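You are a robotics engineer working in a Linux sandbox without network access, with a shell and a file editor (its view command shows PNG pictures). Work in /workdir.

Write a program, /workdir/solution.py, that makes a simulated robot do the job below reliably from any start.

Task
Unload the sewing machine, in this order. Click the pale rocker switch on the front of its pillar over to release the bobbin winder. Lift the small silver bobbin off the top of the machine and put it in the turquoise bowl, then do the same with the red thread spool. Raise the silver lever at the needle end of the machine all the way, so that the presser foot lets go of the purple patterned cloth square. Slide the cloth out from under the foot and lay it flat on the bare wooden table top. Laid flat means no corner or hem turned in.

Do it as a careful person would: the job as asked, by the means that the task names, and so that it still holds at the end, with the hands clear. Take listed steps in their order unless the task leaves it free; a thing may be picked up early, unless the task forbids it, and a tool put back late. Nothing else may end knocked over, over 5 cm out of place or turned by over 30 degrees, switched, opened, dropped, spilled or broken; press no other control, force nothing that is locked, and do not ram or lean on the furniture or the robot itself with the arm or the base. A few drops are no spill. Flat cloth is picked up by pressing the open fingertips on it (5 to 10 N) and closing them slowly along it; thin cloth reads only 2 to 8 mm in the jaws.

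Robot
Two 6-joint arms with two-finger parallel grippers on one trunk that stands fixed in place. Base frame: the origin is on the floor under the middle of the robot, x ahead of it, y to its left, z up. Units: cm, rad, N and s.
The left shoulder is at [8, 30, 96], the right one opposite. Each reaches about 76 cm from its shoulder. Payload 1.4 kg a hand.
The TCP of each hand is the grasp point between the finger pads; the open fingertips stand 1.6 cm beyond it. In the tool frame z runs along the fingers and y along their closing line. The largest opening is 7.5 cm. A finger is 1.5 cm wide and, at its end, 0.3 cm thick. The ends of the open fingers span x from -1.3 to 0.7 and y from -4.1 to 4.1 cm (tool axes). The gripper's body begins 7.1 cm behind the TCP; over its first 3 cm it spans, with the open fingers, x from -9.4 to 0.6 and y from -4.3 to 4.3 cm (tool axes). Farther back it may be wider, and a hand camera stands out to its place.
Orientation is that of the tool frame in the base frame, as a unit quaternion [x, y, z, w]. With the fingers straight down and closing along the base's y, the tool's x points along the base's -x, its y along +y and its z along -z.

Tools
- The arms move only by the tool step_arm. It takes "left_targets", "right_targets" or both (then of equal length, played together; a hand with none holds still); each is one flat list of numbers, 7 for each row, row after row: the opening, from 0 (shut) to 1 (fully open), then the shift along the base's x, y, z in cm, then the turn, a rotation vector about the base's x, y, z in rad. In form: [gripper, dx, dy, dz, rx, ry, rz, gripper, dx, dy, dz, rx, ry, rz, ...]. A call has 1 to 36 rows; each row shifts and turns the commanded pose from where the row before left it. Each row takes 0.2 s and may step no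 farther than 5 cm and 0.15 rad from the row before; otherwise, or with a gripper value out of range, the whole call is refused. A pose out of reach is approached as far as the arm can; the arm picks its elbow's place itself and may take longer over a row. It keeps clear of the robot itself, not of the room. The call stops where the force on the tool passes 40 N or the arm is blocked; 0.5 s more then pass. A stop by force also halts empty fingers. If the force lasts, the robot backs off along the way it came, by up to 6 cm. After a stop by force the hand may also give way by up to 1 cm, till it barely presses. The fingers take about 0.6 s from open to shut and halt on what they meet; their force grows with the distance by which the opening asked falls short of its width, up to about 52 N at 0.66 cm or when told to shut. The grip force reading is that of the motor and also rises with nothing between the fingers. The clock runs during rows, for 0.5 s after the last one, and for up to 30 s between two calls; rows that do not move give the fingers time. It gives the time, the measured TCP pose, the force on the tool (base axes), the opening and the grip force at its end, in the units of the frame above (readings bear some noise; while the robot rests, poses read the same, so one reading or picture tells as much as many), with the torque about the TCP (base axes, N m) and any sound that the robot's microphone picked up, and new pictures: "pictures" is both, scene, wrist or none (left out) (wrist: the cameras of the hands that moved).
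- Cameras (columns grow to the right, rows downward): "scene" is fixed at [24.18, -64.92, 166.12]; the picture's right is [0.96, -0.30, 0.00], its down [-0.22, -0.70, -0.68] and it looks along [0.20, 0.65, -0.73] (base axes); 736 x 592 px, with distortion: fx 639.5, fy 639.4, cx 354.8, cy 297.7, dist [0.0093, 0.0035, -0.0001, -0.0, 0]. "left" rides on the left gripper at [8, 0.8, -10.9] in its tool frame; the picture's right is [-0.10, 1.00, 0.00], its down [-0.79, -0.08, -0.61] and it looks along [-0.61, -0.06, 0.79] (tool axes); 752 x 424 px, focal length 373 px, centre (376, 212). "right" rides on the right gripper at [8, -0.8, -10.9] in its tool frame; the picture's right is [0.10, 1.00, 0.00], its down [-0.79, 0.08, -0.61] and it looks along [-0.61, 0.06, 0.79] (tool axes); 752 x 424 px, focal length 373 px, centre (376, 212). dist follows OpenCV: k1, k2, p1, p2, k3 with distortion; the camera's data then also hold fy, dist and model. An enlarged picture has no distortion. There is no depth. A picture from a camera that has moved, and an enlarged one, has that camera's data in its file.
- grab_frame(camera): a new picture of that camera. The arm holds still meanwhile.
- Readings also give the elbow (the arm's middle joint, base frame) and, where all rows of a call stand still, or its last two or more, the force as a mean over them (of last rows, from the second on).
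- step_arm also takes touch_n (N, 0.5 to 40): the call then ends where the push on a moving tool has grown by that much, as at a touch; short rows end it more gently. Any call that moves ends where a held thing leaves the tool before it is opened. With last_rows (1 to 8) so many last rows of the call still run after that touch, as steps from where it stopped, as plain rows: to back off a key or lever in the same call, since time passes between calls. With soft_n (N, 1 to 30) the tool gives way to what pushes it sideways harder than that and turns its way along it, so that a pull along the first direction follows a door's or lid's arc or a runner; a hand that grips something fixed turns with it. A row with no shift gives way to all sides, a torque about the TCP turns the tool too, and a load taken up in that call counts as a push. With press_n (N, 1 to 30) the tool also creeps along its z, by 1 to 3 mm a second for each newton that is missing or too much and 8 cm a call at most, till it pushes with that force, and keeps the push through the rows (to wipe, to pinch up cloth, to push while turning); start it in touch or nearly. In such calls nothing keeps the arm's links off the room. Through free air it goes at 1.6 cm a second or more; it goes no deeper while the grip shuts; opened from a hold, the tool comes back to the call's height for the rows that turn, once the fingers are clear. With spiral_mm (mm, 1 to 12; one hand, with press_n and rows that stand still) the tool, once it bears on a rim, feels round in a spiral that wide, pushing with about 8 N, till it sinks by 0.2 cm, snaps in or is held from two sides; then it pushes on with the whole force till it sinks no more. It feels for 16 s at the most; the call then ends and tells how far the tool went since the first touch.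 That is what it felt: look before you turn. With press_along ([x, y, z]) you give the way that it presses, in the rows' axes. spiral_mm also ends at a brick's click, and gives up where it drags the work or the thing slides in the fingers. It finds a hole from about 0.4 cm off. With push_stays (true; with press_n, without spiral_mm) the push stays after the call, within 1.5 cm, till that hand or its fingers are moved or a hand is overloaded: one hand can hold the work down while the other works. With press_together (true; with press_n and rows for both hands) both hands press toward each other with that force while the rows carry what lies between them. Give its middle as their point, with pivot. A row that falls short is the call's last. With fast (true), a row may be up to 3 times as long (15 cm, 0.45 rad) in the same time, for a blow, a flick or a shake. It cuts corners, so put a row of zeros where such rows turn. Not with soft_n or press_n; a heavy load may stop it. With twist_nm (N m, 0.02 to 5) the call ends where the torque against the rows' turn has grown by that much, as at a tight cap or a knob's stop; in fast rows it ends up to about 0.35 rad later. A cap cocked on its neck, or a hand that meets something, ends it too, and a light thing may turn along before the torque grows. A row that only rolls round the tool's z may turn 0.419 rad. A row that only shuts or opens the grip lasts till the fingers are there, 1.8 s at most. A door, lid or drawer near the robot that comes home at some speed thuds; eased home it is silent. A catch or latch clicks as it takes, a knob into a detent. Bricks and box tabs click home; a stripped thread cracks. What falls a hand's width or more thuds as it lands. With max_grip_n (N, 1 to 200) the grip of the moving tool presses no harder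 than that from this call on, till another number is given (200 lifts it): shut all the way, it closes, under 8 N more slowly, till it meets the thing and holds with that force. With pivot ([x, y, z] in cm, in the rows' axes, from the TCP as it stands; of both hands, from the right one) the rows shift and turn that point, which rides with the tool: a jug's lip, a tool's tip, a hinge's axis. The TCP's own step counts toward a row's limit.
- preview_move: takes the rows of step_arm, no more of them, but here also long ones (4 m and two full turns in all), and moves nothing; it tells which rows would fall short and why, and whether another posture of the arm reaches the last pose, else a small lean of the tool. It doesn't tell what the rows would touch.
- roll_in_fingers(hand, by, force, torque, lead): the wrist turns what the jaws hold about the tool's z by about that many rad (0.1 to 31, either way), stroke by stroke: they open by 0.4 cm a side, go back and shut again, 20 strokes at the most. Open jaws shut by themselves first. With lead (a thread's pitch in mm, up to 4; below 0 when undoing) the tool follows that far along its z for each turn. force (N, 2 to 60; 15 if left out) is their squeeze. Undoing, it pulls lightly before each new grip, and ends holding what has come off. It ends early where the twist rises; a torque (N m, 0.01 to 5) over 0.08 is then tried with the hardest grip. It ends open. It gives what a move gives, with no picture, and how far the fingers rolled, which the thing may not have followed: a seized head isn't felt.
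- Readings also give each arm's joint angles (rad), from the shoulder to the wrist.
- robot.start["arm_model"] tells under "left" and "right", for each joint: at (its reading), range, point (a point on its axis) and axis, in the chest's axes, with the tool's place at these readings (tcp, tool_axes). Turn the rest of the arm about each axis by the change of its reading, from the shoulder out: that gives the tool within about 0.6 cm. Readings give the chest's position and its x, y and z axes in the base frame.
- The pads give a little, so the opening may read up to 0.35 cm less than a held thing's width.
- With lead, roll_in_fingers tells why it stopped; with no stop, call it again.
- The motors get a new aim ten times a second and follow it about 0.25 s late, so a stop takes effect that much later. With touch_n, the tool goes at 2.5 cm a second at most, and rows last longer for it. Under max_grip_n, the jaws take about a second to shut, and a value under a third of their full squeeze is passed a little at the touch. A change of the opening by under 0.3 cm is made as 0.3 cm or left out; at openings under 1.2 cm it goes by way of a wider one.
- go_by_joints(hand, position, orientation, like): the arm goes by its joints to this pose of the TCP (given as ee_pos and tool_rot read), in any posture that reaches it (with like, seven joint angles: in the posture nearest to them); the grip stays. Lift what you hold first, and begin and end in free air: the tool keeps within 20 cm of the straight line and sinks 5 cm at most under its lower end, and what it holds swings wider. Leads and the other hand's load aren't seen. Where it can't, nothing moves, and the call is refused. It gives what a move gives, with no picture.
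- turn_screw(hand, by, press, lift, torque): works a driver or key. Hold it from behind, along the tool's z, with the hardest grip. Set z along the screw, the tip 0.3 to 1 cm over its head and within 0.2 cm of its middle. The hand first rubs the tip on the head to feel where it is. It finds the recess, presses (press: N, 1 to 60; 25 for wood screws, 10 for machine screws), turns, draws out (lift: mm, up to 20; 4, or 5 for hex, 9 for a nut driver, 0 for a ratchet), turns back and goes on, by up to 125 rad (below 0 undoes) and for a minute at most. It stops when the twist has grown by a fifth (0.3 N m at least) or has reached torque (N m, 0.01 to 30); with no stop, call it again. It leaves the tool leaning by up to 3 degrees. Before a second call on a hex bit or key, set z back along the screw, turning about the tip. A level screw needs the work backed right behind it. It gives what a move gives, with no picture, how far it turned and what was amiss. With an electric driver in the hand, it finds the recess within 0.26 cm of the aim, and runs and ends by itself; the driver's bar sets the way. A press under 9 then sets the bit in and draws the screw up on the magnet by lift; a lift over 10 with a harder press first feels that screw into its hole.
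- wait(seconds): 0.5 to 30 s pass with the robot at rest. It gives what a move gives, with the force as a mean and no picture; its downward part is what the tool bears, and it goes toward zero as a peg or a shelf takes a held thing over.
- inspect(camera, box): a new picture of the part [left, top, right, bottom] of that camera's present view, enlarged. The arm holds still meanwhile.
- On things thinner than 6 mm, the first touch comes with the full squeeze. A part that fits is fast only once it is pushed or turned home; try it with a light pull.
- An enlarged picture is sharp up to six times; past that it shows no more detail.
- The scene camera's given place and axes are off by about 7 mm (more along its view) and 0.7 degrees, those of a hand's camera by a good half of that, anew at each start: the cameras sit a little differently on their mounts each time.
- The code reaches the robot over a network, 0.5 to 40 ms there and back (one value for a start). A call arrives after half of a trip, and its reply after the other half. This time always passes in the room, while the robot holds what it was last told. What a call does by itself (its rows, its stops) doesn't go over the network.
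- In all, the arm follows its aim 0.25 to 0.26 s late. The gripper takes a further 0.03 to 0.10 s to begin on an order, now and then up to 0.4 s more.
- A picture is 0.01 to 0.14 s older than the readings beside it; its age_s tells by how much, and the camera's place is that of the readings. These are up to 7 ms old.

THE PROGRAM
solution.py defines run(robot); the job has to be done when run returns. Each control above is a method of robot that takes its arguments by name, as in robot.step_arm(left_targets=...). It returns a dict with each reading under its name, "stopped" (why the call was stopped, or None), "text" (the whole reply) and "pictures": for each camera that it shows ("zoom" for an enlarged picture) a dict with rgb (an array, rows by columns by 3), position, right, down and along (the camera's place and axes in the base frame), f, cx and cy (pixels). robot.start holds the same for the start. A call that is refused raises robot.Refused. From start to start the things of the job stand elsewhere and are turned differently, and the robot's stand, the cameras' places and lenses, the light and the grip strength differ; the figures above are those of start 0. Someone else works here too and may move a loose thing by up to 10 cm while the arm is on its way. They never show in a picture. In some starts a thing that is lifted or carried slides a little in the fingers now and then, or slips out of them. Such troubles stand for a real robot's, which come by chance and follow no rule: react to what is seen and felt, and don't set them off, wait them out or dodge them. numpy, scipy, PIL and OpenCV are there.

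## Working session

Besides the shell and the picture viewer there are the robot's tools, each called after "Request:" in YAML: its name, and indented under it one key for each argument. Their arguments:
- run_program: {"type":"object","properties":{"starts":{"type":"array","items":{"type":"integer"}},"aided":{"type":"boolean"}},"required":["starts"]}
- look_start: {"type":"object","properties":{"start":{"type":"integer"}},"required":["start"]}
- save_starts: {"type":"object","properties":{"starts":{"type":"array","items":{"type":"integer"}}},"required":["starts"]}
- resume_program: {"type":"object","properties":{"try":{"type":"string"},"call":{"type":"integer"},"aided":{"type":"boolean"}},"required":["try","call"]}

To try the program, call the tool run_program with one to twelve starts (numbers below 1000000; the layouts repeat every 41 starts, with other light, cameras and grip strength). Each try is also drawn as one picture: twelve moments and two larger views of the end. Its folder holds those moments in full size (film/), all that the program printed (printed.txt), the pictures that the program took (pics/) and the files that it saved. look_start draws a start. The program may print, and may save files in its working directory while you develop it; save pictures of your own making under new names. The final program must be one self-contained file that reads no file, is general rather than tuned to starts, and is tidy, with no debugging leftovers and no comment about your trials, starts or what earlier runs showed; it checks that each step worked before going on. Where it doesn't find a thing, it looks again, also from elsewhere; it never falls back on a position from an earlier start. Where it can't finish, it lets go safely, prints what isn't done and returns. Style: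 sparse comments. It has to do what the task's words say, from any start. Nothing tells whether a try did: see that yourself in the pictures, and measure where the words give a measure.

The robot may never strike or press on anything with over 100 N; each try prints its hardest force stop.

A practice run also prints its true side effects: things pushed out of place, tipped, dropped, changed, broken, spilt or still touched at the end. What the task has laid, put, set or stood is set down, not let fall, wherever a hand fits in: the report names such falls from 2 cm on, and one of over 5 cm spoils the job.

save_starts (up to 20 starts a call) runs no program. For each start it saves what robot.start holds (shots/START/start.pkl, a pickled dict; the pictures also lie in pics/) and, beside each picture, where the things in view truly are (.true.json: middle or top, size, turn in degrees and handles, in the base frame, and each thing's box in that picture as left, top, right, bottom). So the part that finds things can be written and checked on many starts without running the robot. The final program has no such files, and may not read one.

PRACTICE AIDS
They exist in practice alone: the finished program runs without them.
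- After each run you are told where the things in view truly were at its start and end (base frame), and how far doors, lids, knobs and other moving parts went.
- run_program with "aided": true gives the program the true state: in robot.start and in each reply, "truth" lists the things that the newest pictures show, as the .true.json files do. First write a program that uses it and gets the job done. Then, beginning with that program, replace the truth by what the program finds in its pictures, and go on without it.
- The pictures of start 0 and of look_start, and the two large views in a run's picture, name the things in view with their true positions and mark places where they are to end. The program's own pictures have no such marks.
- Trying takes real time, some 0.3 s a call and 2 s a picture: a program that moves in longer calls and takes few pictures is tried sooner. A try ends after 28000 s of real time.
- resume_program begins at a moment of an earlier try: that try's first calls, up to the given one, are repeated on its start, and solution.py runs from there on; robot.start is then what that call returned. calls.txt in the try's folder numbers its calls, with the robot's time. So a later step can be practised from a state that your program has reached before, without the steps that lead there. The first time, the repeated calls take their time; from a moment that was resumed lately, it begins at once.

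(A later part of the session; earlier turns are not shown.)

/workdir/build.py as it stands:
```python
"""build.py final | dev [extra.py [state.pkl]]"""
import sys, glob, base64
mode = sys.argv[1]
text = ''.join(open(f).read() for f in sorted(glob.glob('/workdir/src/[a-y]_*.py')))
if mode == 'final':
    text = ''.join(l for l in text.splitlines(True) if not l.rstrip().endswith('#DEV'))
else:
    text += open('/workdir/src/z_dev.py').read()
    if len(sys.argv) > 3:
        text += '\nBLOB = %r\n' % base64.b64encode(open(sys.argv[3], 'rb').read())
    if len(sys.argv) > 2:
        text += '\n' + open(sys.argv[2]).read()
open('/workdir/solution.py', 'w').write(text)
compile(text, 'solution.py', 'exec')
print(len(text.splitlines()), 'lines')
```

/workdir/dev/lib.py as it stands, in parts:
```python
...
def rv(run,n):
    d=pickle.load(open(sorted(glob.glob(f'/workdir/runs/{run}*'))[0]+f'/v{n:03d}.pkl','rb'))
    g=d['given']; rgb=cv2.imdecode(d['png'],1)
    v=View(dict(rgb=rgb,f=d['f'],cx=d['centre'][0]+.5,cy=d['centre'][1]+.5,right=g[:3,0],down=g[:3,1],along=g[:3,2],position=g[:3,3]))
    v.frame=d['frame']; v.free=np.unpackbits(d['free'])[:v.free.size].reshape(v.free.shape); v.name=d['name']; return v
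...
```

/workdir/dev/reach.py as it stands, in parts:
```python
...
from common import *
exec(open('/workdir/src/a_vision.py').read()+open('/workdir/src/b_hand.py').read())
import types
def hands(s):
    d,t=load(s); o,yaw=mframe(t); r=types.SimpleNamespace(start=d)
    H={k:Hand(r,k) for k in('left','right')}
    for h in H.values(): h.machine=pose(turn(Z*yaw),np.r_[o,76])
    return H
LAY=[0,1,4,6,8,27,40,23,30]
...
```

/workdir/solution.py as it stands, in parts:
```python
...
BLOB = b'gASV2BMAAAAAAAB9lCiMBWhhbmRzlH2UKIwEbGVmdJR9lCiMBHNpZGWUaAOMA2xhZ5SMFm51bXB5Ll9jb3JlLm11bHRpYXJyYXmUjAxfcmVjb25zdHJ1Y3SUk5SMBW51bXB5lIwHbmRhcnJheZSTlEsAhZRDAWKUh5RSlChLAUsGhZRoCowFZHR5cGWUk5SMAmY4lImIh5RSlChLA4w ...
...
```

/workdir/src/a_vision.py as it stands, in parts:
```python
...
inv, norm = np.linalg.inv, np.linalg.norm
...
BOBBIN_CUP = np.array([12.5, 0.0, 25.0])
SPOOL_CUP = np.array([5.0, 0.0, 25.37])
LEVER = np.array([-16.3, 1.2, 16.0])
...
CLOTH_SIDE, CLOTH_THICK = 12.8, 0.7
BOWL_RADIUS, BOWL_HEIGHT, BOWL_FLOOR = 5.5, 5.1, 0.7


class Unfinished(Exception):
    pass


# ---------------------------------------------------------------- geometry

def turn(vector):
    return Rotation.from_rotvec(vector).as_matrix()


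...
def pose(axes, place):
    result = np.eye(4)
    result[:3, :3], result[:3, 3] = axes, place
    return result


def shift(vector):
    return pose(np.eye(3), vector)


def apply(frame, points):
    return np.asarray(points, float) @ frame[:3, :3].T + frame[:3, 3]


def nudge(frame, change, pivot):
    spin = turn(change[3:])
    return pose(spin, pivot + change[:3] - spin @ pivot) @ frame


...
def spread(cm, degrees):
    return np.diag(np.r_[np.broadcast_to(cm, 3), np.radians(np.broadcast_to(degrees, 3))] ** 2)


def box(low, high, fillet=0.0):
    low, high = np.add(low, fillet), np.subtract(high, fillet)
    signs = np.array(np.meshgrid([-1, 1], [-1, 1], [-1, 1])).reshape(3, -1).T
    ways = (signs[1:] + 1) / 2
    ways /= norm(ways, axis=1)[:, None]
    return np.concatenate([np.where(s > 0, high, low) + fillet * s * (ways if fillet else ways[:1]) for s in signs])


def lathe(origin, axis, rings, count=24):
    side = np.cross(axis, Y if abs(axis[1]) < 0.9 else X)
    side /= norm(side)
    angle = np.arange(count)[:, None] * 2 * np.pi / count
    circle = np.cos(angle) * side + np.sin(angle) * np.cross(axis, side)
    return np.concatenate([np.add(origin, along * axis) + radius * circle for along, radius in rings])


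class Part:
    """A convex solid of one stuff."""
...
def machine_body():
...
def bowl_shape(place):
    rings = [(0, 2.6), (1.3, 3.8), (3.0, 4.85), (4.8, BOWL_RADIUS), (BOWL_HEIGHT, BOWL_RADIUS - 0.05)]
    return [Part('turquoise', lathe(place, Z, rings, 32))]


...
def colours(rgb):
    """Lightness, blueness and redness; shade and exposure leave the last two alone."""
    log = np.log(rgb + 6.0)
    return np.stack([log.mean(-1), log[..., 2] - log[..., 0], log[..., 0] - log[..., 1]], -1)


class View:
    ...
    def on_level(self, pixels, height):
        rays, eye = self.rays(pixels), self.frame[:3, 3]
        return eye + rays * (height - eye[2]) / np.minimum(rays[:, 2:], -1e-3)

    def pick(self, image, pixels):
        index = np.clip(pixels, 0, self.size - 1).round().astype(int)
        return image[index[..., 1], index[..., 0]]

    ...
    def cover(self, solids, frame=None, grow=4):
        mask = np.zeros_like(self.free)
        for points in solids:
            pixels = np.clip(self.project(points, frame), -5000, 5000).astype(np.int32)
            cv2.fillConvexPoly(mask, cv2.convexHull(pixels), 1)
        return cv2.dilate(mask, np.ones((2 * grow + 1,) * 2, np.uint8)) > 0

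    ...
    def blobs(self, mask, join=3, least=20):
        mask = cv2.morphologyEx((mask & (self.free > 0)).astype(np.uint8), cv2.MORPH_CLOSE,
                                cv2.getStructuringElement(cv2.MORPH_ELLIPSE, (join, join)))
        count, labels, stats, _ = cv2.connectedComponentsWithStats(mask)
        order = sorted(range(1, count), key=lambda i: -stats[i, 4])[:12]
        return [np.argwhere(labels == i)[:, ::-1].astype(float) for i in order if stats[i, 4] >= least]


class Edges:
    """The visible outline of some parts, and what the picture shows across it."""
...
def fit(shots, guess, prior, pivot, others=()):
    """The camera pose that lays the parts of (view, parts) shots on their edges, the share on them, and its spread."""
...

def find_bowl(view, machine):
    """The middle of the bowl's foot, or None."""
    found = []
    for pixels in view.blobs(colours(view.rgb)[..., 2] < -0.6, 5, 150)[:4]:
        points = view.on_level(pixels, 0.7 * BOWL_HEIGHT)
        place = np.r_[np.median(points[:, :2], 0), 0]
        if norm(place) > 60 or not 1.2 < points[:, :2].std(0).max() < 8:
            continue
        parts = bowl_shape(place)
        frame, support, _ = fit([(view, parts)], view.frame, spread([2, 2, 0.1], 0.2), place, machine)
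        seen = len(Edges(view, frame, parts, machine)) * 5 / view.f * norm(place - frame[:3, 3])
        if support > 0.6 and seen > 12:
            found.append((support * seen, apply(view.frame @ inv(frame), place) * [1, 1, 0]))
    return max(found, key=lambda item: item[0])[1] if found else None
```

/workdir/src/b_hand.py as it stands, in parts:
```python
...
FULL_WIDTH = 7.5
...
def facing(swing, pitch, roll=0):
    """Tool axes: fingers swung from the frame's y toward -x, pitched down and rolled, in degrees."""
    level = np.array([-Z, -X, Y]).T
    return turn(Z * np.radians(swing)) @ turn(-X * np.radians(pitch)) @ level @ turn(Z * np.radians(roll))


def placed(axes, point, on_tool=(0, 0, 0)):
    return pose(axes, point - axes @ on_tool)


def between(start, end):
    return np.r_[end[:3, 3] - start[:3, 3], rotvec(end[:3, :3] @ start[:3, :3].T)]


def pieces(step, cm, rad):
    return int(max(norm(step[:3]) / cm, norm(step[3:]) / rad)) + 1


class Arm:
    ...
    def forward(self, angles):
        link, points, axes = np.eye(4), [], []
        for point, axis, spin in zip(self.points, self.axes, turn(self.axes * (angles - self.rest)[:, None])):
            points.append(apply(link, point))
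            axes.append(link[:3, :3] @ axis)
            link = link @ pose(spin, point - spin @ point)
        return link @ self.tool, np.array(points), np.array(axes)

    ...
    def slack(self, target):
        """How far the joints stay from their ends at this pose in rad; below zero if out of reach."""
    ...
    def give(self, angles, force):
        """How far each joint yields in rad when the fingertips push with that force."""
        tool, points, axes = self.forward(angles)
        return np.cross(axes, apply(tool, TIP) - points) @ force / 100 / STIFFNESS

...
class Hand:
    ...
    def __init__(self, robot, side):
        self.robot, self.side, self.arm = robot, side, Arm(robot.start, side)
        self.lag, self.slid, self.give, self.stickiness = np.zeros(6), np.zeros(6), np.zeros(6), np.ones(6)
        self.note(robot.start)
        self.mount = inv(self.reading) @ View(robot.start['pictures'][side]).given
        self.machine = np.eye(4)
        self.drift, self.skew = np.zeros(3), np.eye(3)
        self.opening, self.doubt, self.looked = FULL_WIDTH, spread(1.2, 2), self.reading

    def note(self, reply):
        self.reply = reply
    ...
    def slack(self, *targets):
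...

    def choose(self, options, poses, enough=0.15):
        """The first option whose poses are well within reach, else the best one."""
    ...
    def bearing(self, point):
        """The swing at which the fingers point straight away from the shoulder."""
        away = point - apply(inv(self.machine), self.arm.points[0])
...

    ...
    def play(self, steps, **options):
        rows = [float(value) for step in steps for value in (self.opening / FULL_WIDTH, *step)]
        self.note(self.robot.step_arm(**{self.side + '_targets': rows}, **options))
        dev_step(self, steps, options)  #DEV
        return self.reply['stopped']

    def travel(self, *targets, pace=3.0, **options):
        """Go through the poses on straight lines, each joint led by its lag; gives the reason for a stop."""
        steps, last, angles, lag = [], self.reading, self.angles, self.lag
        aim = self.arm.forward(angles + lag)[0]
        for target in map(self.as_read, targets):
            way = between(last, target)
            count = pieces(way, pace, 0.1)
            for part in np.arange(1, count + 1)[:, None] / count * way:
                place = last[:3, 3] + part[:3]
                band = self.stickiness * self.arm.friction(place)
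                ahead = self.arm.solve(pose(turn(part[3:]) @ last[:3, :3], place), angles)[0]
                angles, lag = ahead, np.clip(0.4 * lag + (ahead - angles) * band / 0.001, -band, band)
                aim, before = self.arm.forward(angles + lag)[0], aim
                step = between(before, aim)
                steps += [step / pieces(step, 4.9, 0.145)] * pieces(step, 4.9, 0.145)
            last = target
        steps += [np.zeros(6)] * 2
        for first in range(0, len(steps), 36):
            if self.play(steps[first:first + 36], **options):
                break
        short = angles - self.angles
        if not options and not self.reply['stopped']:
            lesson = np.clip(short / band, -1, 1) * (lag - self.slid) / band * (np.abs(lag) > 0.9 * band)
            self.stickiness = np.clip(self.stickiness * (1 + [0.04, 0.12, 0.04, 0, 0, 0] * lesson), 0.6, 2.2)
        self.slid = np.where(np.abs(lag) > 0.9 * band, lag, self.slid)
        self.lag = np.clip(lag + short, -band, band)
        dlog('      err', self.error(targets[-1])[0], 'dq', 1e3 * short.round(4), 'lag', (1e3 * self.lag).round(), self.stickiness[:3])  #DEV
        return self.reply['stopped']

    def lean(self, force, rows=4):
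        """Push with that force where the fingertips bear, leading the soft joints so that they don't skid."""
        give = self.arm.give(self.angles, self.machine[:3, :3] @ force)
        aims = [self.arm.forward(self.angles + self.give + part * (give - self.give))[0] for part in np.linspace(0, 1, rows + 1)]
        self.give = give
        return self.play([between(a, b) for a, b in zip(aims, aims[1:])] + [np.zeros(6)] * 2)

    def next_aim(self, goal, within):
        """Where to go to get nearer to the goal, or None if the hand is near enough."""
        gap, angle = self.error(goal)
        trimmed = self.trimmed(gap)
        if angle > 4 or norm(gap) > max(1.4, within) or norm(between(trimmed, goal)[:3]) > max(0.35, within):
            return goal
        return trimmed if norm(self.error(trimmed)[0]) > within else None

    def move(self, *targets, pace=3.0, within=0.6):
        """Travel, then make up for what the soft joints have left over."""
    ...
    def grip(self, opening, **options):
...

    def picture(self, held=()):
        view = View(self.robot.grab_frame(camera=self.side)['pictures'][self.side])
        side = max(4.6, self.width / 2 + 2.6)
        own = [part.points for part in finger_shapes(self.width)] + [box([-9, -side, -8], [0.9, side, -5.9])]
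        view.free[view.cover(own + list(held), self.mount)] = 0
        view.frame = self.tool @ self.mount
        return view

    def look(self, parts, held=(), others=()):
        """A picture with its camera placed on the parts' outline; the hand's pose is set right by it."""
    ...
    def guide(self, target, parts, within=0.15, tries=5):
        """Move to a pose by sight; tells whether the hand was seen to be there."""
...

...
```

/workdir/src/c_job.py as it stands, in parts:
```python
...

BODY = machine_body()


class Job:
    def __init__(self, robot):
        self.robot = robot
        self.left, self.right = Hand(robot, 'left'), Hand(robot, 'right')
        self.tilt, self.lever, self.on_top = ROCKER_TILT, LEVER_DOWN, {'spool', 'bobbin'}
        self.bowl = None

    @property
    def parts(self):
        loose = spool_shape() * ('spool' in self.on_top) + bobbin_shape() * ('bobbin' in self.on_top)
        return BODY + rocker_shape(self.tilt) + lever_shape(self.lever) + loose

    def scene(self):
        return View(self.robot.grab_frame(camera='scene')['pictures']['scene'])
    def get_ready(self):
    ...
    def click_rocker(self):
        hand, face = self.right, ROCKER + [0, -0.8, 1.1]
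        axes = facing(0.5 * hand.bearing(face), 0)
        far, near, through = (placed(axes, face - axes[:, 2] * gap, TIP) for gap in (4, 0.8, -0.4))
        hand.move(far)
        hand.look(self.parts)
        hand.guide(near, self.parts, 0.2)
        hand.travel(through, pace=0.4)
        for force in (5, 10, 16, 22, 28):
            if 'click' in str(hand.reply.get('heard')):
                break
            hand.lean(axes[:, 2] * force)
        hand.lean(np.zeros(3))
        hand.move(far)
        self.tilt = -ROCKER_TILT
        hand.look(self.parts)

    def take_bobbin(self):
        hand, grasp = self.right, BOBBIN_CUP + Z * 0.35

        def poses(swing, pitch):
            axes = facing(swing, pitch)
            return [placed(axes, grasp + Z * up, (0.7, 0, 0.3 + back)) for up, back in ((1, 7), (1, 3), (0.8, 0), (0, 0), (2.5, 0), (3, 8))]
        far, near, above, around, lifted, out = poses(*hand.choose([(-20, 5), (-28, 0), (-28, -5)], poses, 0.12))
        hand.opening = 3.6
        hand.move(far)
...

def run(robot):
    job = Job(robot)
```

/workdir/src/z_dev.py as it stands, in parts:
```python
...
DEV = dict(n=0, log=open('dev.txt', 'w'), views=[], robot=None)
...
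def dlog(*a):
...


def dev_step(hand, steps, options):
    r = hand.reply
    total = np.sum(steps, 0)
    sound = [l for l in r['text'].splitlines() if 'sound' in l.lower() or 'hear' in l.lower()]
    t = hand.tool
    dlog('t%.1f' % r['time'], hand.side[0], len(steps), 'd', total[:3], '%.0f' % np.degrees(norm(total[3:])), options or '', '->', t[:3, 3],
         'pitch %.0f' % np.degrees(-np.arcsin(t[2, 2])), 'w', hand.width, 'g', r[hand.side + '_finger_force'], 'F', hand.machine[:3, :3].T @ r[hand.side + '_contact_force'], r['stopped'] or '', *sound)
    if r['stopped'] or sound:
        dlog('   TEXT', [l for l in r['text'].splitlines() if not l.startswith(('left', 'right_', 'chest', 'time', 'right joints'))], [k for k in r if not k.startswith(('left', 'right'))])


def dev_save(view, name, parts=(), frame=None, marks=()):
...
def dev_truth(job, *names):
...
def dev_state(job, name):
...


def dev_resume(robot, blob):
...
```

```bash
cd /workdir; python3 - <<'E'
s=open('src/a_vision.py').read()
s=s.replace('''class Unfinished(Exception):
    pass
''','''class Unfinished(Exception):
    pass


class Slipped(Exception):
    pass
''')
open('src/a_vision.py','w').write(s)

s=open('src/b_hand.py').read()
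s=s.replace('''        self.opening, self.doubt, self.looked = FULL_WIDTH, spread(1.2, 2), self.reading
''','''        self.opening, self.doubt, self.looked = FULL_WIDTH, spread(1.2, 2), self.reading
        self.holding = 0.0
''')
s=s.replace('''        dev_step(self, steps, options)  #DEV
        return self.reply['stopped']
''','''        dev_step(self, steps, options)  #DEV
        if self.holding and (self.width < self.holding or 'left the tool' in str(self.reply['stopped'])):
            self.holding = 0.0
            self.unwind()
            raise Slipped
        return self.reply['stopped']
''')
a=s.index("    def lean("); b=s.index("    def next_aim")
s=s[:a]+'''    def lean(self, force, rows=4, steady=False):
        """Push with that force where the fingertips bear, leading the soft joints so that they don't skid."""
        force = self.machine[:3, :3] @ force
        last, self.give = self.give, self.arm.give(self.angles, force)
        aims = [self.arm.forward(self.angles + last + part * (self.give - last))[0] for part in np.linspace(0, 1, rows + 1)]
        steps = [step / pieces(step, 4.9, 0.145) for step in map(between, aims, aims[1:]) for _ in range(pieces(step, 4.9, 0.145))]
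        options = dict(press_n=norm(force), press_along=list(force / norm(force))) if steady else {}
        return self.play(steps + [np.zeros(6)] * 2, **options)

    def unwind(self):
        """Note that the hand has caught up with its command."""
        self.lag, self.give = np.zeros(6), np.zeros(6)

'''+s[b:]
s=s.replace('''    def picture(self, held=()):''','''    def release(self, opening):
        self.holding = 0.0
        self.grip(opening)

    def picture(self, held=()):''')
open('src/b_hand.py','w').write(s)

s=open('src/c_job.py').read()
a=s.index("    def take_bobbin"); b=s.index("def run(robot)")
s=s[:a]+'''    def lift_off(self, thing):
        hand = self.right

        def poses(swing, pitch):
            axes = facing(swing, pitch)
            return [placed(axes, thing.grasp + Z * up, thing.on_tool + Z * back)
                    for up, back in ((1, 7), (1, 3), (0.8, 0), (0, 0), (3, 0))]
        far, near, above, around, _ = poses(*hand.choose([(-20, 5), (-28, 0), (-28, -5)], poses, 0.12))
        hand.opening = thing.opening
        hand.move(shift([0, -5, 0]) @ far, far, within=1.0)
        hand.look(self.parts)
        hand.guide(near, self.parts, 0.3)
        hand.guide(above, self.parts, 0.25)
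        for _ in range(6):
            hand.guide(around, self.parts, thing.within)
            width = hand.grip(0, max_grip_n=25)
            if abs(width - thing.width) < 0.35:
                break
            hand.grip(thing.opening)
            around = shift(Z * (0.2 if width > thing.width else -0.2)) @ around
        else:
            raise Unfinished('the %s could not be gripped' % thing.name)
        hand.holding = 0.5
        dev_state(self, 'gripped')  #DEV
        for force in (2, 4, 6, 8, 11, 15, 20):
            hand.lean(Z * force, steady=force > 2)
            if hand.tool[2, 3] > around[2, 3] + 2.2:
                break
        hand.unwind()
        self.on_top.discard(thing.name)
        dev_truth(self, thing.truth)  #DEV

    def put_in_bowl(self, thing):
        hand = self.right

        def poses(swing, pitch):
            axes, ahead = facing(swing, pitch), facing(swing, 0)[:, 2]
            return [pose(axes, self.bowl + Z * up - ahead * back)
                    for up, back in ((BOWL_HEIGHT + 6, 3), (BOWL_HEIGHT + 2.5, 0), (BOWL_FLOOR + thing.below, 0))]
        swing = hand.bearing(self.bowl)
        angles = hand.choose([(swing, 70), (swing, 60), (swing, 50)], poses)
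        tool = hand.tool
        out = pose(facing(-20, 10), [tool[0, 3] - 3, -11, 30])
        hand.move(out, poses(*angles)[0], within=1.5)
        for stage in range(2):
            view = hand.look(self.parts, [thing.held], bowl_shape(self.bowl))
            bowl = find_bowl(view, self.parts)
            dlog('  bowl', bowl)  #DEV
            dev_save(view, 'bowl', bowl_shape(bowl) if bowl is not None else ())  #DEV
            if bowl is not None:
                self.bowl = bowl
            hand.move(poses(*angles)[stage + 1], pace=2.0)
        dev_truth(self, thing.truth, 'turquoise bowl')  #DEV
        hand.release(thing.width + 1.2)
        hand.move(*poses(*angles)[1::-1], within=1.5)
        hand.look(self.parts, (), bowl_shape(self.bowl))
        dev_truth(self, thing.truth, 'turquoise bowl')  #DEV


'''+s[b:]
s=s.replace('''BODY = machine_body()
''','''BODY = machine_body()


class Bobbin:
    name, width, opening, within, below = 'bobbin', 2.0, 3.6, 0.2, 1.6
    grasp, on_tool = BOBBIN_CUP + Z * 0.35, np.array([0.7, 0, 0.3])
    held = box([-0.2, -1.2, -1], [1.8, 1.2, 1.6])
    truth = 'bobbin'  #DEV


class Spool:
    name, width, opening, within, below = 'spool', 2.7, 5.5, 0.35, 2.4
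    grasp, on_tool = SPOOL_CUP + Z * 0.8, np.array([0.7, 0, 0.2])
    held = box([-2.2, -1.7, -1.6], [3.2, 1.7, 2])
    truth = 'red thread spool'  #DEV
''')
open('src/c_job.py','w').write(s)
E
cat > dev/x1.py <<'E'
def run(robot):
    job = Job(robot)
    job.get_ready()
    dev_truth(job, 'bobbin winder clutch', 'turquoise bowl')
    dev_state(job, 'ready')
    job.click_rocker()
    dev_truth(job, 'bobbin winder clutch')
    dev_state(job, 'rocker')
    for thing in (Bobbin, Spool):
        job.lift_off(thing)
        job.put_in_bowl(thing)
        dev_state(job, thing.name)
E
python3 build.py dev dev/x1.py
```

```text
933 lines
```

Request:
run_program:
  starts: [0]
  aided: true

```text
start 0: the program ran to its end; ended at 82 s after 75 calls; force stops 0; side effects: none; picture: runs/019_start0/film.png
truly, at the start (base frame, cm): bobbin winder clutch middle [69.9, -15.0, 95.0], turned to 16.0 degrees (shut 0.0, open 16.0); bobbin middle [73.9, -13.1, 101.2], turned -135.0 degrees; turquoise bowl middle [60.3, -26.8, 78.5], turned -53.0 degrees; red thread spool middle [68.6, -7.8, 102.4], turned -135.0 degrees; presser foot lever middle [53.4, 9.1, 90.3], turned to 50.0 degrees (shut 0.0, open 50.0); unsewn pot holder middle [55.2, 3.2, 81.8], its own corners [[45.9, 3.6, 81.9], [54.7, -5.6, 81.8], [64.3, 2.8, 81.8], [55.5, 12.0, 81.8]], 100% lying open; mending table top [40.3, 21.9, 76.0], turned -45.0 degrees; iron heat dial middle [44.9, 35.7, 83.9], turned to 0.0 degrees (shut 0.0, open 270.0); iron middle [43.8, 36.8, 83.6], turned -45.0 degrees; presser foot middle [56.3, 5.4, 83.7], slid to 1.2 (shut 0.0, open 1.2); thread tension knob middle [52.8, 2.6, 94.5], turned to 0.0 degrees (shut 0.0, open 240.0); iron cord middle [32.4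, 59.9, 80.9]; blue thread spool middle [70.7, -35.4, 78.2], turned -135.0 degrees; stitch length knob middle [69.4, -15.4, 89.0], turned to 0.0 degrees (shut 0.0, open 180.0); sewing machine middle [65.1, -4.2, 88.7], turned -45.0 degrees; iron plug middle [34.5, 67.0, 99.0], turned -45.0 degrees
truly, at the end (base frame, cm): bobbin winder clutch middle [69.9, -15.0, 95.1], turned to 0.0 degrees (shut 0.0, open 16.0); bobbin middle [58.7, -26.5, 77.0], turned -157.0 degrees; turquoise bowl middle [60.3, -26.8, 78.5], turned -53.0 degrees; red thread spool middle [61.0, -26.4, 78.5], turned -53.0 degrees; presser foot lever middle [53.4, 9.1, 90.3], turned to 50.0 degrees (shut 0.0, open 50.0); unsewn pot holder middle [55.2, 3.2, 81.8], its own corners [[45.9, 3.6, 81.9], [54.8, -5.6, 81.8], [64.3, 2.8, 81.8], [55.5, 12.0, 81.8]], 100% lying open; mending table top [40.3, 21.9, 76.0], turned -45.0 degrees; blue thread spool middle [70.7, -35.4, 78.2], turned -135.0 degrees; sewing machine middle [65.1, -4.2, 88.7], turned -45.0 degrees; sewing machine flywheel middle [77.4, -16.6, 96.5], turned to 0.0 degrees (shut 0.0, open 360.0); sewing machine crank middle [82.0, -21.2, 91.2], turned to 0.0 degrees (shut 0.0, open 360.0); thread drawer middle [69.6, -23.8, 62.8], slid to 0.0 (shut 0.0, open 32.8); iron heat dial middle [44.9, 35.7, 83.9], turned to 0.0 degrees (shut 0.0, open 270.0); thread tension knob middle [52.8, 2.6, 94.5], turned to 0.0 degrees (shut 0.0, open 240.0); presser foot middle [56.3, 5.4, 83.7], slid to 1.2 (shut 0.0, open 1.2); iron middle [43.8, 36.8, 83.6], turned -45.0 degrees
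truly, parts that move: bobbin winder clutch turns from 0 (shut) to 16 (open) degrees: 16 at the start, -0 to 16 on the way, 0 at the end; presser foot lever turns from 0 (shut) to 50 (open) degrees: 50 at the start, 50 to 50 on the way, 50 at the end; iron heat dial turns from 0 (shut) to 270 (open) degrees: 0 at the start, 0 to 0 on the way, 0 at the end; presser foot slides from 0 (shut) to 12 (open) mm: 12 at the start, 12 to 12 on the way, 12 at the end; thread tension knob turns from 0 (shut) to 240 (open) degrees: 0 at the start, 0 to 0 on the way, 0 at the end; stitch length knob turns from 0 (shut) to 180 (open) degrees: 0 at the start, 0 to 0 on the way, 0 at the end; sewing machine flywheel turns from 0 (shut) to 360 (open) degrees: -0 at the start, -0 to -0 on the way, 0 at the end; sewing machine crank turns from 0 (shut) to 360 (open) degrees: -0 at the start, -0 to -0 on the way, 0 at the end
```

```bash
cd /workdir; grep -av "  err " runs/019_start0/dev.txt | sed -n '/STATE gripped/,$p' | cut -c1-200; ls runs/019_start0/*.jpg | tail -1
```

```text
=== STATE gripped time 36.8 2.8
t38.5 r 6 d [0.36 0.09 2.87] 4  -> [12.32 -0.31 26.19] pitch 7 w 2.0 g 25.6 F [ 0.15 -1.27 -1.4 ] 
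t40.2 r 6 d [0.19 0.06 2.91] 4 {'press_n': np.float64(4.0), 'press_along': [np.float64(0.0), np.float64(0.0), np.float64(1.0)]} -> [12.63  0.17 31.07] pitch 1 w 2.0 g 26.6 F [ 3.43  3.5  -0.7 ] 
  TRUTH bobbin [12.8   0.49 30.3 ] {'tilt': 6} 
t43.9 r 16 d [-16.92 -14.08 -20.34] 63  -> [ 10.45 -21.62  12.96] pitch 58 w 2.0 g 25.8 F [-3.08 -3.29 -0.3 ] 
t45.0 r 3 d [ 0.22 -0.16 -1.82] 2  -> [ 10.64 -21.6   11.05] pitch 60 w 2.0 g 25.8 F [-3.98 -4.92 -0.3 ] 
  look v15 q 0.86 moved [-0.05  0.03  0.1 ] drift [0.02 0.71 1.05] skew [ 0.12 -1.87 -1.52] at [ 10.58 -21.57  11.15]
  bowl None
t46.7 r 5 d [ 3.33  0.53 -3.51] 2  -> [ 12.6  -19.11   7.87] pitch 60 w 2.0 g 26.1 F [-4.69 -4.79  0.7 ] 
  look v17 q 0.76 moved [ 0.05 -0.13 -0.13] drift [0.08 0.58 0.92] skew [-0.05 -1.74 -1.52] at [ 12.66 -19.24   7.74]
  bowl None
t48.3 r 5 d [-0.61 -0.08 -5.97] 1  -> [ 12.86 -19.14   2.67] pitch 60 w 2.0 g 26.1 F [-0.55 -1.42  3.2 ] 
  TRUTH bobbin [ 12.8  -18.88   1.6 ] {'tilt': 52} 
  TRUTH turquoise bowl [ 12.59 -19.37   2.5 ] {'tilt': 0} 
t49.5 r 3 d [0. 0. 0.] 0  -> [ 12.8  -19.24   2.48] pitch 60 w 3.2 g 0.1 F [ 0.72 -1.27  2.2 ] 
t51.2 r 6 d [-3.12 -0.24  9.67] 0  -> [ 10.51 -21.98  10.43] pitch 61 w 3.2 g 0.0 F [ 2.24  2.57 -1.3 ] 
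  look v20 q 0.78 moved [0.09 0.02 0.11] drift [0.17 0.6  1.03] skew [ 0.12 -1.7  -1.43] at [ 10.6  -21.96  10.54]
  TRUTH bobbin [ 12.23 -19.45   1.  ] {'tilt': 0} 
  TRUTH turquoise bowl [ 12.59 -19.37   2.5 ] {'tilt': 0} 
=== STATE bobbin time 51.2 2.8
t54.9 r 15 d [ 5.21 16.58 16.65] 58  -> [ 2.46 -6.97 27.97] pitch 6 w 5.5 g 0.0 F [-1.5  -4.97 -0.4 ] 
  look v22 q 0.75 moved [-0.27  0.07 -0.01] drift [-0.1   0.68  1.02] skew [ 0.41 -1.75 -2.39] at [ 2.19 -6.89 27.96]
t56.5 r 5 d [ 3.99  1.58 -0.02] 1  -> [ 3.9  -2.82 28.07] pitch 5 w 5.5 g 0.0 F [-2.48 -6.11 -0.3 ] 
  look v23 q 0.67 moved [ 0.03 -0.02 -0.09] drift [-0.07  0.65  0.93] skew [ 0.4  -1.76 -2.39] at [ 3.93 -2.84 27.98]
t57.9 r 4 d [ 2.61  1.46 -0.45] 1  -> [ 4.85 -0.11 27.68] pitch 5 w 5.5 g 0.1 F [ -5.26 -10.95  -1.  ] 
  look v24 q 0.65 moved [-0.1  -0.02 -0.1 ] drift [-0.18  0.64  0.84] skew [ 0.79 -1.97 -2.38] at [ 4.74 -0.13 27.59]
t59.1 r 3 d [-0.43 -0.38 -1.  ] 3  -> [ 4.7  -0.37 26.77] pitch 7 w 5.5 g 0.1 F [0.76 1.78 0.6 ] 
t60.2 r 3 d [0.11 0.03 0.65] 1  -> [ 4.69 -0.35 26.76] pitch 7 w 5.5 g 0.0 F [0.71 0.01 0.5 ] 
t61.3 r 3 d [ 0.08 -0.    0.33] 1  -> [ 4.76 -0.29 27.01] pitch 6 w 5.5 g 0.1 F [1.96 1.58 0.5 ] 
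  look v25 q 0.51 moved [ 0.05 -0.03 -0.05] drift [-0.13  0.6   0.79] skew [ 0.82 -1.87 -2.45] at [ 4.81 -0.32 26.96]
t63.7 r 3 d [0. 0. 0.] 0 {'max_grip_n': 25} -> [ 4.79 -0.28 27.01] pitch 6 w 2.86 g 24.8 F [-0.28 -0.57  0.  ] 
=== STATE gripped time 63.7 2.8
t65.4 r 6 d [0.34 0.12 2.82] 4  -> [ 4.82 -0.22 27.31] pitch 5 w 2.86 g 25.4 F [ 1.13  0.44 -1.6 ] 
t67.1 r 6 d [0.15 0.06 2.88] 5 {'press_n': np.float64(4.0), 'press_along': [np.float64(0.0), np.float64(0.0), np.float64(1.0)]} -> [ 5.02  0.35 32.73] pitch -2 w 2.86 g 25.3 F [-0.35 -0.64 -2.  ] 
  TRUTH red thread spool [ 5.16  0.49 32.1 ] {'tilt': 3} 
t71.1 r 17 d [-11.67 -19.64 -21.98] 65  -> [ 10.51 -21.57  12.84] pitch 59 w 2.86 g 25.5 F [-2.6  -1.94 -0.1 ] 
t72.2 r 3 d [ 0.28 -0.09 -1.65] 1  -> [ 10.75 -21.75  11.  ] pitch 60 w 2.86 g 25.3 F [-3.3  -2.37 -0.5 ] 
  look v27 q 0.85 moved [0.08 0.02 0.27] drift [-0.04  0.63  1.05] skew [ 0.41 -1.93 -1.29] at [ 10.83 -21.72  11.26]
  bowl None
t73.9 r 5 d [ 3.03  0.58 -3.79] 2  -> [ 12.58 -19.41   7.53] pitch 60 w 2.86 g 25.2 F [-4.61 -5.    1.5 ] 
  look v29 q 0.91 moved [ 0.27 -0.12 -0.15] drift [0.23 0.51 0.9 ] skew [ 0.24 -1.83 -1.28] at [ 12.85 -19.52   7.38]
  bowl None
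t75.5 r 5 d [-0.64  0.26 -4.94] 1  -> [ 13.17 -18.9    4.4 ] pitch 58 w 2.86 g 25.2 F [ 0.03 -2.69  4.6 ] 
t76.6 r 3 d [-0.87  0.16 -1.36] 2  -> [ 13.27 -18.64   3.73] pitch 58 w 2.86 g 25.2 F [-0.06 -1.34  5.1 ] 
t77.7 r 3 d [-0.81 -0.07 -0.07] 2  -> [ 12.77 -19.11   3.23] pitch 59 w 2.86 g 24.8 F [-0.56 -0.71  3.1 ] 
  TRUTH red thread spool [ 12.37 -19.16   3.3 ] {'tilt': 85} 
  TRUTH turquoise bowl [ 12.59 -19.37   2.5 ] {'tilt': 0} 
t79.1 r 3 d [0. 0. 0.] 0  -> [ 12.34 -19.53   2.55] pitch 61 w 3.86 g 0.1 F [0.77 0.36 2.8 ] 
t80.8 r 6 d [-2.41 -0.52  9.18] 2  -> [ 10.08 -22.49   9.57] pitch 62 w 3.86 g 0.0 F [ 3.35  4.56 -0.3 ] 
t81.9 r 3 d [1.25 0.39 1.73] 3  -> [ 10.36 -21.93  10.56] pitch 61 w 3.86 g 0.0 F [ 0.49  0.36 -2.1 ] 
  look v32 q 0.69 moved [ 0.02 -0.01  0.08] drift [0.25 0.5  0.98] skew [ 0.21 -1.72 -1.25] at [ 10.38 -21.94  10.64]
  TRUTH red thread spool [ 12.8 -18.6   2.5] {'tilt': 109} 
  TRUTH turquoise bowl [ 12.59 -19.37   2.5 ] {'tilt': 0} 
=== STATE spool time 81.9 2.8
runs/019_start0/v033.jpg
```

```bash
cd /workdir; cat dev/sheet.py; python3 dev/sheet.py 019_start0 15,17,20,27,29,32 2 0.9
```

```text
import sys,glob,cv2,numpy as np
run=sys.argv[1]; ids=[]
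for a in sys.argv[2].split(','):
    ids+=list(range(int(a.split('-')[0]),int(a.split('-')[1])+1)) if '-' in a else [int(a)]
cols=int(sys.argv[3]) if len(sys.argv)>3 else 3
sc=float(sys.argv[4]) if len(sys.argv)>4 else 0.66
d=sorted(glob.glob(f'/workdir/runs/{run}*'))[0]
ims=[cv2.imread(f'{d}/v{i:03d}.jpg') for i in ids]
ims=[cv2.resize(i,None,fx=sc,fy=sc,interpolation=cv2.INTER_AREA) for i in ims if i is not None]
w=max(i.shape[1] for i in ims); rows=[]
for k in range(0,len(ims),cols):
    h=max(i.shape[0] for i in ims[k:k+cols]); r=np.zeros((h,w*cols,3),np.uint8)
    for j,i in enumerate(ims[k:k+cols]): r[:i.shape[0],j*w:j*w+i.shape[1]]=i
    rows.append(r)
cv2.imwrite('/workdir/view/a.png',np.concatenate(rows))
```

View /workdir/view/a.png

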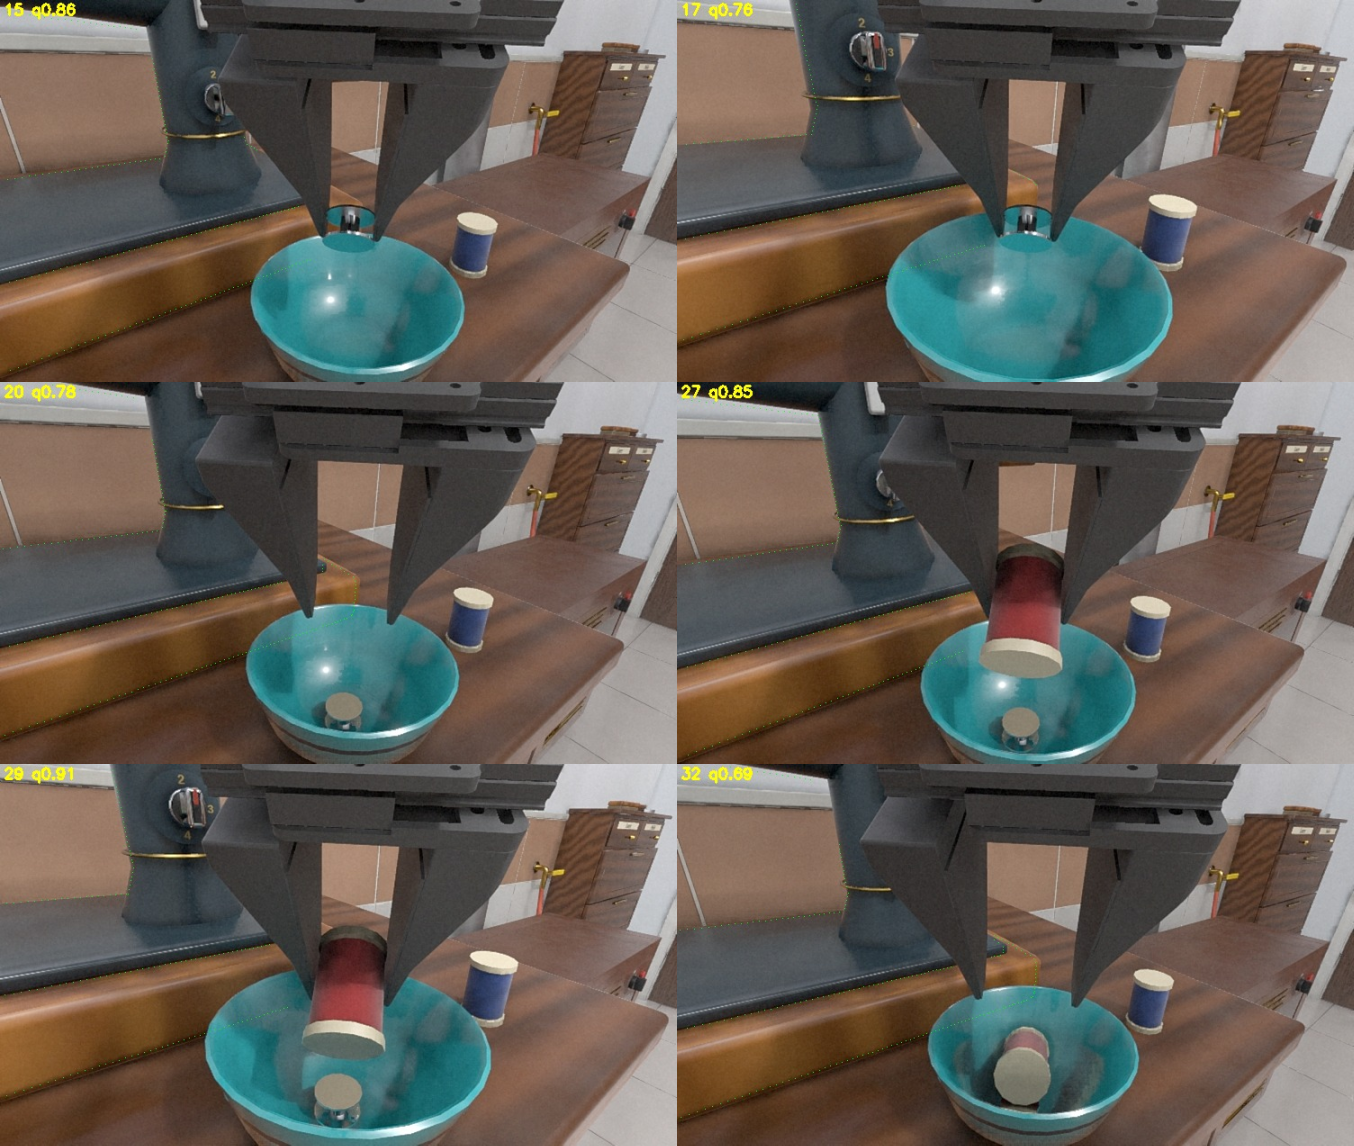

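```bash
cd /workdir; cat dev/lib.py; cat > dev/t7.py <<'E'
import sys; sys.path.insert(0,'/workdir/dev')
from lib import *
for n in (15,17,20,27,29,32):
    v=rv('019_start0',n)
    for pixels in v.blobs(colours(v.rgb)[..., 2] < -0.6, 5, 150)[:4]:
        points = v.on_level(pixels, 0.7 * BOWL_HEIGHT)
        place = np.r_[np.median(points[:, :2], 0), 0]
        out=[]
        for parts in (bowl_shape(place),[Part('turquoise', lathe(place, Z, [(4.8,5.5),(5.1,5.45)], 32))]):
            frame, support, _ = fit([(v, parts)], v.frame, spread([2, 2, 0.3], 0.2), place, BODY)
            seen = len(Edges(v, frame, parts, BODY)) * 5 / v.f * norm(place - frame[:3, 3])
            out+=[round(support,2), round(seen), apply(v.frame @ inv(frame), place)]
        print(n,len(pixels),place,points[:,:2].std(0),*out)
E
python3 dev/t7.py
```

```text
import sys,glob,time; sys.path.insert(0,'/workdir/dev')
from common import *
exec(''.join(l for f in sorted(glob.glob('/workdir/src/[a-y]_*.py')) for l in open(f) if not (l.rstrip().endswith('#DEV') and ('dlog' in l or 'dev_' in l))))
np.set_printoptions(precision=2,suppress=True,linewidth=200)
def rv(run,n):
    d=pickle.load(open(sorted(glob.glob(f'/workdir/runs/{run}*'))[0]+f'/v{n:03d}.pkl','rb'))
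    g=d['given']; rgb=cv2.imdecode(d['png'],1)
    v=View(dict(rgb=rgb,f=d['f'],cx=d['centre'][0]+.5,cy=d['centre'][1]+.5,right=g[:3,0],down=g[:3,1],along=g[:3,2],position=g[:3,3]))
    v.frame=d['frame']; v.free=np.unpackbits(d['free'])[:v.free.size].reshape(v.free.shape); v.name=d['name']; return v
def draw(v,parts,frame=None,z=1,crop=None,name='',others=()):
    im=cv2.resize(gam(v.raw,0.75),None,fx=z,fy=z,interpolation=cv2.INTER_CUBIC)
    if len(parts):
        E=Edges(v,v.frame if frame is None else frame,parts,others,4)
        if len(E):
            m,s=E.match(3)
            for p,a,b in zip(E.pixels,m,s): cv2.circle(im,tuple(((p+.5)*z-.5).round().astype(int)),1,(0,255,0) if abs(a)<1.5 and b>0.3 else (255,0,255),-1)
    if v.size[0]==752: im=im[::-1,::-1]
    if crop: im=im[int(crop[1]*z):int(crop[3]*z),int(crop[0]*z):int(crop[2]*z)]
    return label(im,name)
15 23806 [ 12.6  -20.35   0.  ] [3.19 2.79] 0.58 24 [ 12.88 -19.73   0.21] 0.57 29 [ 12.76 -19.79   0.28]
17 38041 [ 12.24 -20.51   0.  ] [3.29 2.83] 0.62 21 [ 12.52 -19.72   0.21] 0.56 23 [ 12.52 -19.72   0.21]
20 22544 [ 13.57 -19.6    0.  ] [3.2  3.05] 0.54 29 [ 12.86 -19.82   0.21] 0.55 30 [ 12.82 -19.79   0.22]
27 17043 [ 11.98 -20.99   0.  ] [3.34 2.75] 0.44 20 [ 12.64 -19.8    0.27] 0.65 26 [ 13.02 -19.42   0.08]
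29 24449 [ 11.8 -21.4   0. ] [3.64 2.8 ] 0.47 22 [ 12.74 -19.49   0.06] 0.53 27 [ 13.06 -19.35   0.02]
29 643 [ 13.09 -12.58   0.  ] [0.55 0.92] 0.17 22 [ 13.29 -18.69  -0.12] 0.0 10 [ 13.1  -12.58   0.  ]
29 434 [ 10.64 -20.22   0.  ] [0.33 0.23] 0.48 22 [ 12.84 -19.47   0.08] 0.54 27 [ 13.06 -19.34   0.02]
32 14988 [ 14.46 -18.19   0.  ] [3.49 3.21] 0.5 31 [ 13.07 -19.67   0.09] 0.53 30 [ 12.99 -19.72   0.14]
```

```bash
cd /workdir; python3 - <<'E'
s=open('src/a_vision.py').read()
a=s.index("def find_bowl")
s=s[:a]+'''def find_bowl(view, machine):
    """The middle of the bowl's foot, or None."""
    turquoise = colours(view.rgb)[..., 2] < -0.6
    for pixels in view.blobs(turquoise, 5, 150)[:3]:
        points = view.on_level(pixels, 0.7 * BOWL_HEIGHT)
        place = np.r_[np.median(points[:, :2], 0), 0]
        if norm(place) > 60 or not 1.2 < points[:, :2].std(0).max() < 8:
            continue
        parts = bowl_shape(place)
        frame, support, _ = fit([(view, parts)], view.frame, spread([2, 2, 0.2], 0.2), place, machine)
        seen = len(Edges(view, frame, parts, machine)) * 5 / view.f * norm(place - frame[:3, 3])
        inside = view.pick(view.cover([parts[0].points], frame), pixels).mean()
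        if support > 0.35 and seen > 12 and inside > 0.9:
            return apply(view.frame @ inv(frame), place) * [1, 1, 0]
    return None
'''
s=s.replace("5.5, 5.1, 0.7","5.5, 5.1, 0.4")
open('src/a_vision.py','w').write(s)
s=open('src/c_job.py').read()
s=s.replace("name, width, opening, within, below = 'bobbin', 2.0, 3.6, 0.2, 1.6","name, width, opening, within, below, ahead = 'bobbin', 2.0, 3.6, 0.2, 1.4, 1.0")
s=s.replace("name, width, opening, within, below = 'spool', 2.7, 5.5, 0.35, 2.4","name, width, opening, within, below, ahead = 'spool', 2.85, 5.5, 0.35, 2.7, -0.4")
s=s.replace("(BOWL_HEIGHT + 2.5, 0), (BOWL_FLOOR + thing.below, 0))]","(BOWL_HEIGHT + 2.5, 0), (BOWL_FLOOR + thing.below, -thing.ahead))]")
s=s.replace("            hand.move(poses(*angles)[stage + 1], pace=2.0)\n","            hand.travel(poses(*angles)[stage + 1], pace=1.5)\n")
open('src/c_job.py','w').write(s)
E
cat dev/reach.py | head -30; cat > dev/t8.py <<'E'
import sys; sys.path.insert(0,'/workdir/dev')
from reach import *
def lever_pose(angle,al,be,radius=3.1,back=0):
    up=facing(0,0,90)
    assert up[0,0]<-0.9, up
    axes=turn(-X*np.radians(be))@turn(-Z*np.radians(al))@up
    p=placed(axes,LEVER-X*radius,(0,0,0.5+back))
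    return nudge(p,np.r_[0,0,0,-Y*np.radians(angle)],LEVER)
for lay in LAY:
    H=hands(lay)
    for h in H:
        print(lay,h.side[0],'b%4.0f'%h.bearing(LEVER),end=' ')
        for al,be in ((10,10),(15,10),(15,20),(5,25),(10,30),(20,30),(30,30)):
            print('%5.2f'%h.slack(*[lever_pose(a,al,be,back=b) for a,b in((50,6),(50,0),(25,0),(-8,0),(0,6))]),end=' ')
        print()
p=lever_pose(50,15,20); print(p, apply(p,[8,0,-10.9]))
E
python3 dev/t8.py
```

```text
import sys; sys.path.insert(0,'/workdir/dev')
from common import *
exec(open('/workdir/src/a_vision.py').read()+open('/workdir/src/b_hand.py').read())
import types
def hands(s):
    d,t=load(s); o,yaw=mframe(t); r=types.SimpleNamespace(start=d)
    H={k:Hand(r,k) for k in('left','right')}
    for h in H.values(): h.machine=pose(turn(Z*yaw),np.r_[o,76])
    return H
LAY=[0,1,4,6,8,27,40,23,30]
if __name__=='__main__':
    import time
    print(facing(0,90).round(2), facing(-90,90).round(2))
    for s in LAY:
        h=hands(s)['right']; t0=time.time()
        print('layout',s,'bobbin; rows pitch -5..15, cols swing -40..10')
        for p in (-5,0,5,10,15):
            print(p,' '.join('%5.2f'%h.slack(placed(facing(a,p),BOBBIN_CUP+Z*0.25,(0.7,0,0.3))) for a in (-40,-30,-20,-10,0,10)))
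    print(time.time()-t0)Traceback (most recent call last):
  File "/workdir/dev/t8.py", line 12, in <module>
    print(lay,h.side[0],'b%4.0f'%h.bearing(LEVER),end=' ')
              ^^^^^^
AttributeError: 'str' object has no attribute 'side'
```

```bash
cd /workdir; sed -i 's/for h in H:/for h in H.values():/' dev/t8.py; python3 dev/t8.py
```

```text
0 l b -69  0.11 -0.19  0.31  0.29  0.36  0.26 -0.28 
0 r b  -7  0.14  0.00  0.25  0.44  0.44  0.38  0.06 
1 l b -73 -0.00  0.20 -0.01 -0.24 -0.19  0.03  0.12 
1 r b -16  0.19  0.05  0.26  0.53  0.51  0.36  0.08 
4 l b -73 -0.19 -0.75  0.17  0.25  0.34  0.18 -0.53 
4 r b  -2 -0.02 -0.25  0.13  0.39  0.39  0.29 -0.13 
6 l b -62  0.11 -0.22  0.16  0.42  0.51  0.12 -0.49 
6 r b  -2  0.28  0.16  0.35  0.39  0.39  0.35  0.24 
8 l b -65 -0.13 -0.60  0.04  0.34  0.46 -0.00 -0.82 
8 r b   3  0.15  0.02  0.30  0.34  0.33  0.28  0.08 
27 l b -76  0.03 -0.22  0.22 -0.12 -0.03  0.32 -0.08 
27 r b -12  0.01 -0.22  0.11  0.50  0.51  0.23 -0.14 
40 l b -66  0.22  0.13  0.36 -0.03  0.11  0.35 -0.02 
40 r b -10  0.30  0.18  0.39  0.44  0.41  0.43  0.23 
23 l b -29  0.33  0.18  0.35  0.37  0.36  0.40  0.12 
23 r b  25  0.20  0.16  0.05  0.10  0.03 -0.10 -0.35 
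30 l b -47  0.13  0.23  0.09 -0.17 -0.16 -0.02  0.22 
30 r b   9 -0.29 -0.57  0.03  0.28  0.24  0.17 -0.59 
[[-5.53073882e-01 -7.19846310e-01  4.19440782e-01 -1.85023620e+01]
 [ 2.43210347e-01  3.42020143e-01  9.07673371e-01  7.46163314e-01]
 [-7.96842524e-01  6.04022774e-01 -1.40883377e-02  1.36323064e+01]
 [ 0.00000000e+00  0.00000000e+00  0.00000000e+00  1.00000000e+00]] [-27.49885757  -7.20179366   7.41112909]
```

```bash
cd /workdir; python3 - <<'E'
s=open('src/b_hand.py').read()
s=s.replace("    def travel(self, *targets, pace=3.0, **options):","    def travel(self, *targets, pace=3.0, free=True, **options):")
s=s.replace("        if not options and not self.reply['stopped']:","        if free and not self.reply['stopped']:")
open('src/b_hand.py','w').write(s)
s=open('src/c_job.py').read()
s=s.replace("hand.travel(through, pace=0.4)","hand.travel(through, pace=0.4, free=False)")
s=s.replace("hand.travel(poses(*angles)[stage + 1], pace=1.5)","hand.travel(poses(*angles)[stage + 1], pace=1.5, free=stage == 0)")
b=s.index("def run(robot)")
s=s[:b].rstrip()+'''

    def raise_lever(self):
        hand = self.right

        def about_pivot(frame, degrees):
            return nudge(frame, np.r_[0, 0, 0, Y * np.radians(degrees)], LEVER)

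        def poses(inward, down):
            axes = turn(-X * np.radians(down)) @ facing(-inward, 0, 90)
            return [about_pivot(placed(axes, LEVER - X * 3.3, Z * (0.6 + back)), -angle)
                    for angle, back in ((self.lever, 7), (self.lever, 2.5), (self.lever, 0), (-8, 0), (0, 7))]
        far, near, around, _, away = poses(*hand.choose([(18, 28), (15, 20), (15, 10), (8, 25)], poses, 0.12))
        hand.opening = 3.2
        hand.move(pose(facing(-15, 30, 20), [-8, -18, 20]), far, within=1.0)
        hand.look(self.parts)
        hand.guide(near, self.parts, 0.3)
        hand.guide(around, self.parts, 0.25)
        hand.grip(0, max_grip_n=200)
        hand.look(self.parts)
        dev_state(self, 'lever gripped')  #DEV
        start = hand.tool
        for angles in ((10, 20), (30, 40), (50,), (56,), (62,)):
            hand.travel(*[about_pivot(start, angle) for angle in angles], pace=0.8, free=False)
            dlog('   turned', np.degrees(between(start, hand.tool)[3:]), 'M', hand.machine[:3, :3].T @ hand.reply['right_moment'])  #DEV
            dev_truth(self, 'presser foot lever', 'presser foot')  #DEV
        self.lever = 0
        hand.look(self.parts)
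        hand.grip(3.2)
        hand.unwind()
        hand.travel(away, pace=1.5)
        hand.look(self.parts)
        dev_truth(self, 'presser foot lever', 'presser foot')  #DEV


'''+s[b:]
open('src/c_job.py','w').write(s)
s=open('src/z_dev.py').read()
s=s.replace("'%.0f' % np.degrees(norm(total[3:])), options or ''","'%.0f' % np.degrees(norm(total[3:])), {k: np.round(v, 1).tolist() for k, v in options.items()} or ''")
open('src/z_dev.py','w').write(s)
E
cat > dev/x2.py <<'E'
def run(robot):
    job = dev_resume(robot, BLOB)
    job.raise_lever()
    dev_state(job, 'lever')
E
tail -2 runs/019_start0/calls.txt; python3 build.py dev dev/x2.py runs/019_start0/state_spool.pkl
```

```text
74 81.9 s grab_frame
75 82.0 s grab_frame
960 lines
```

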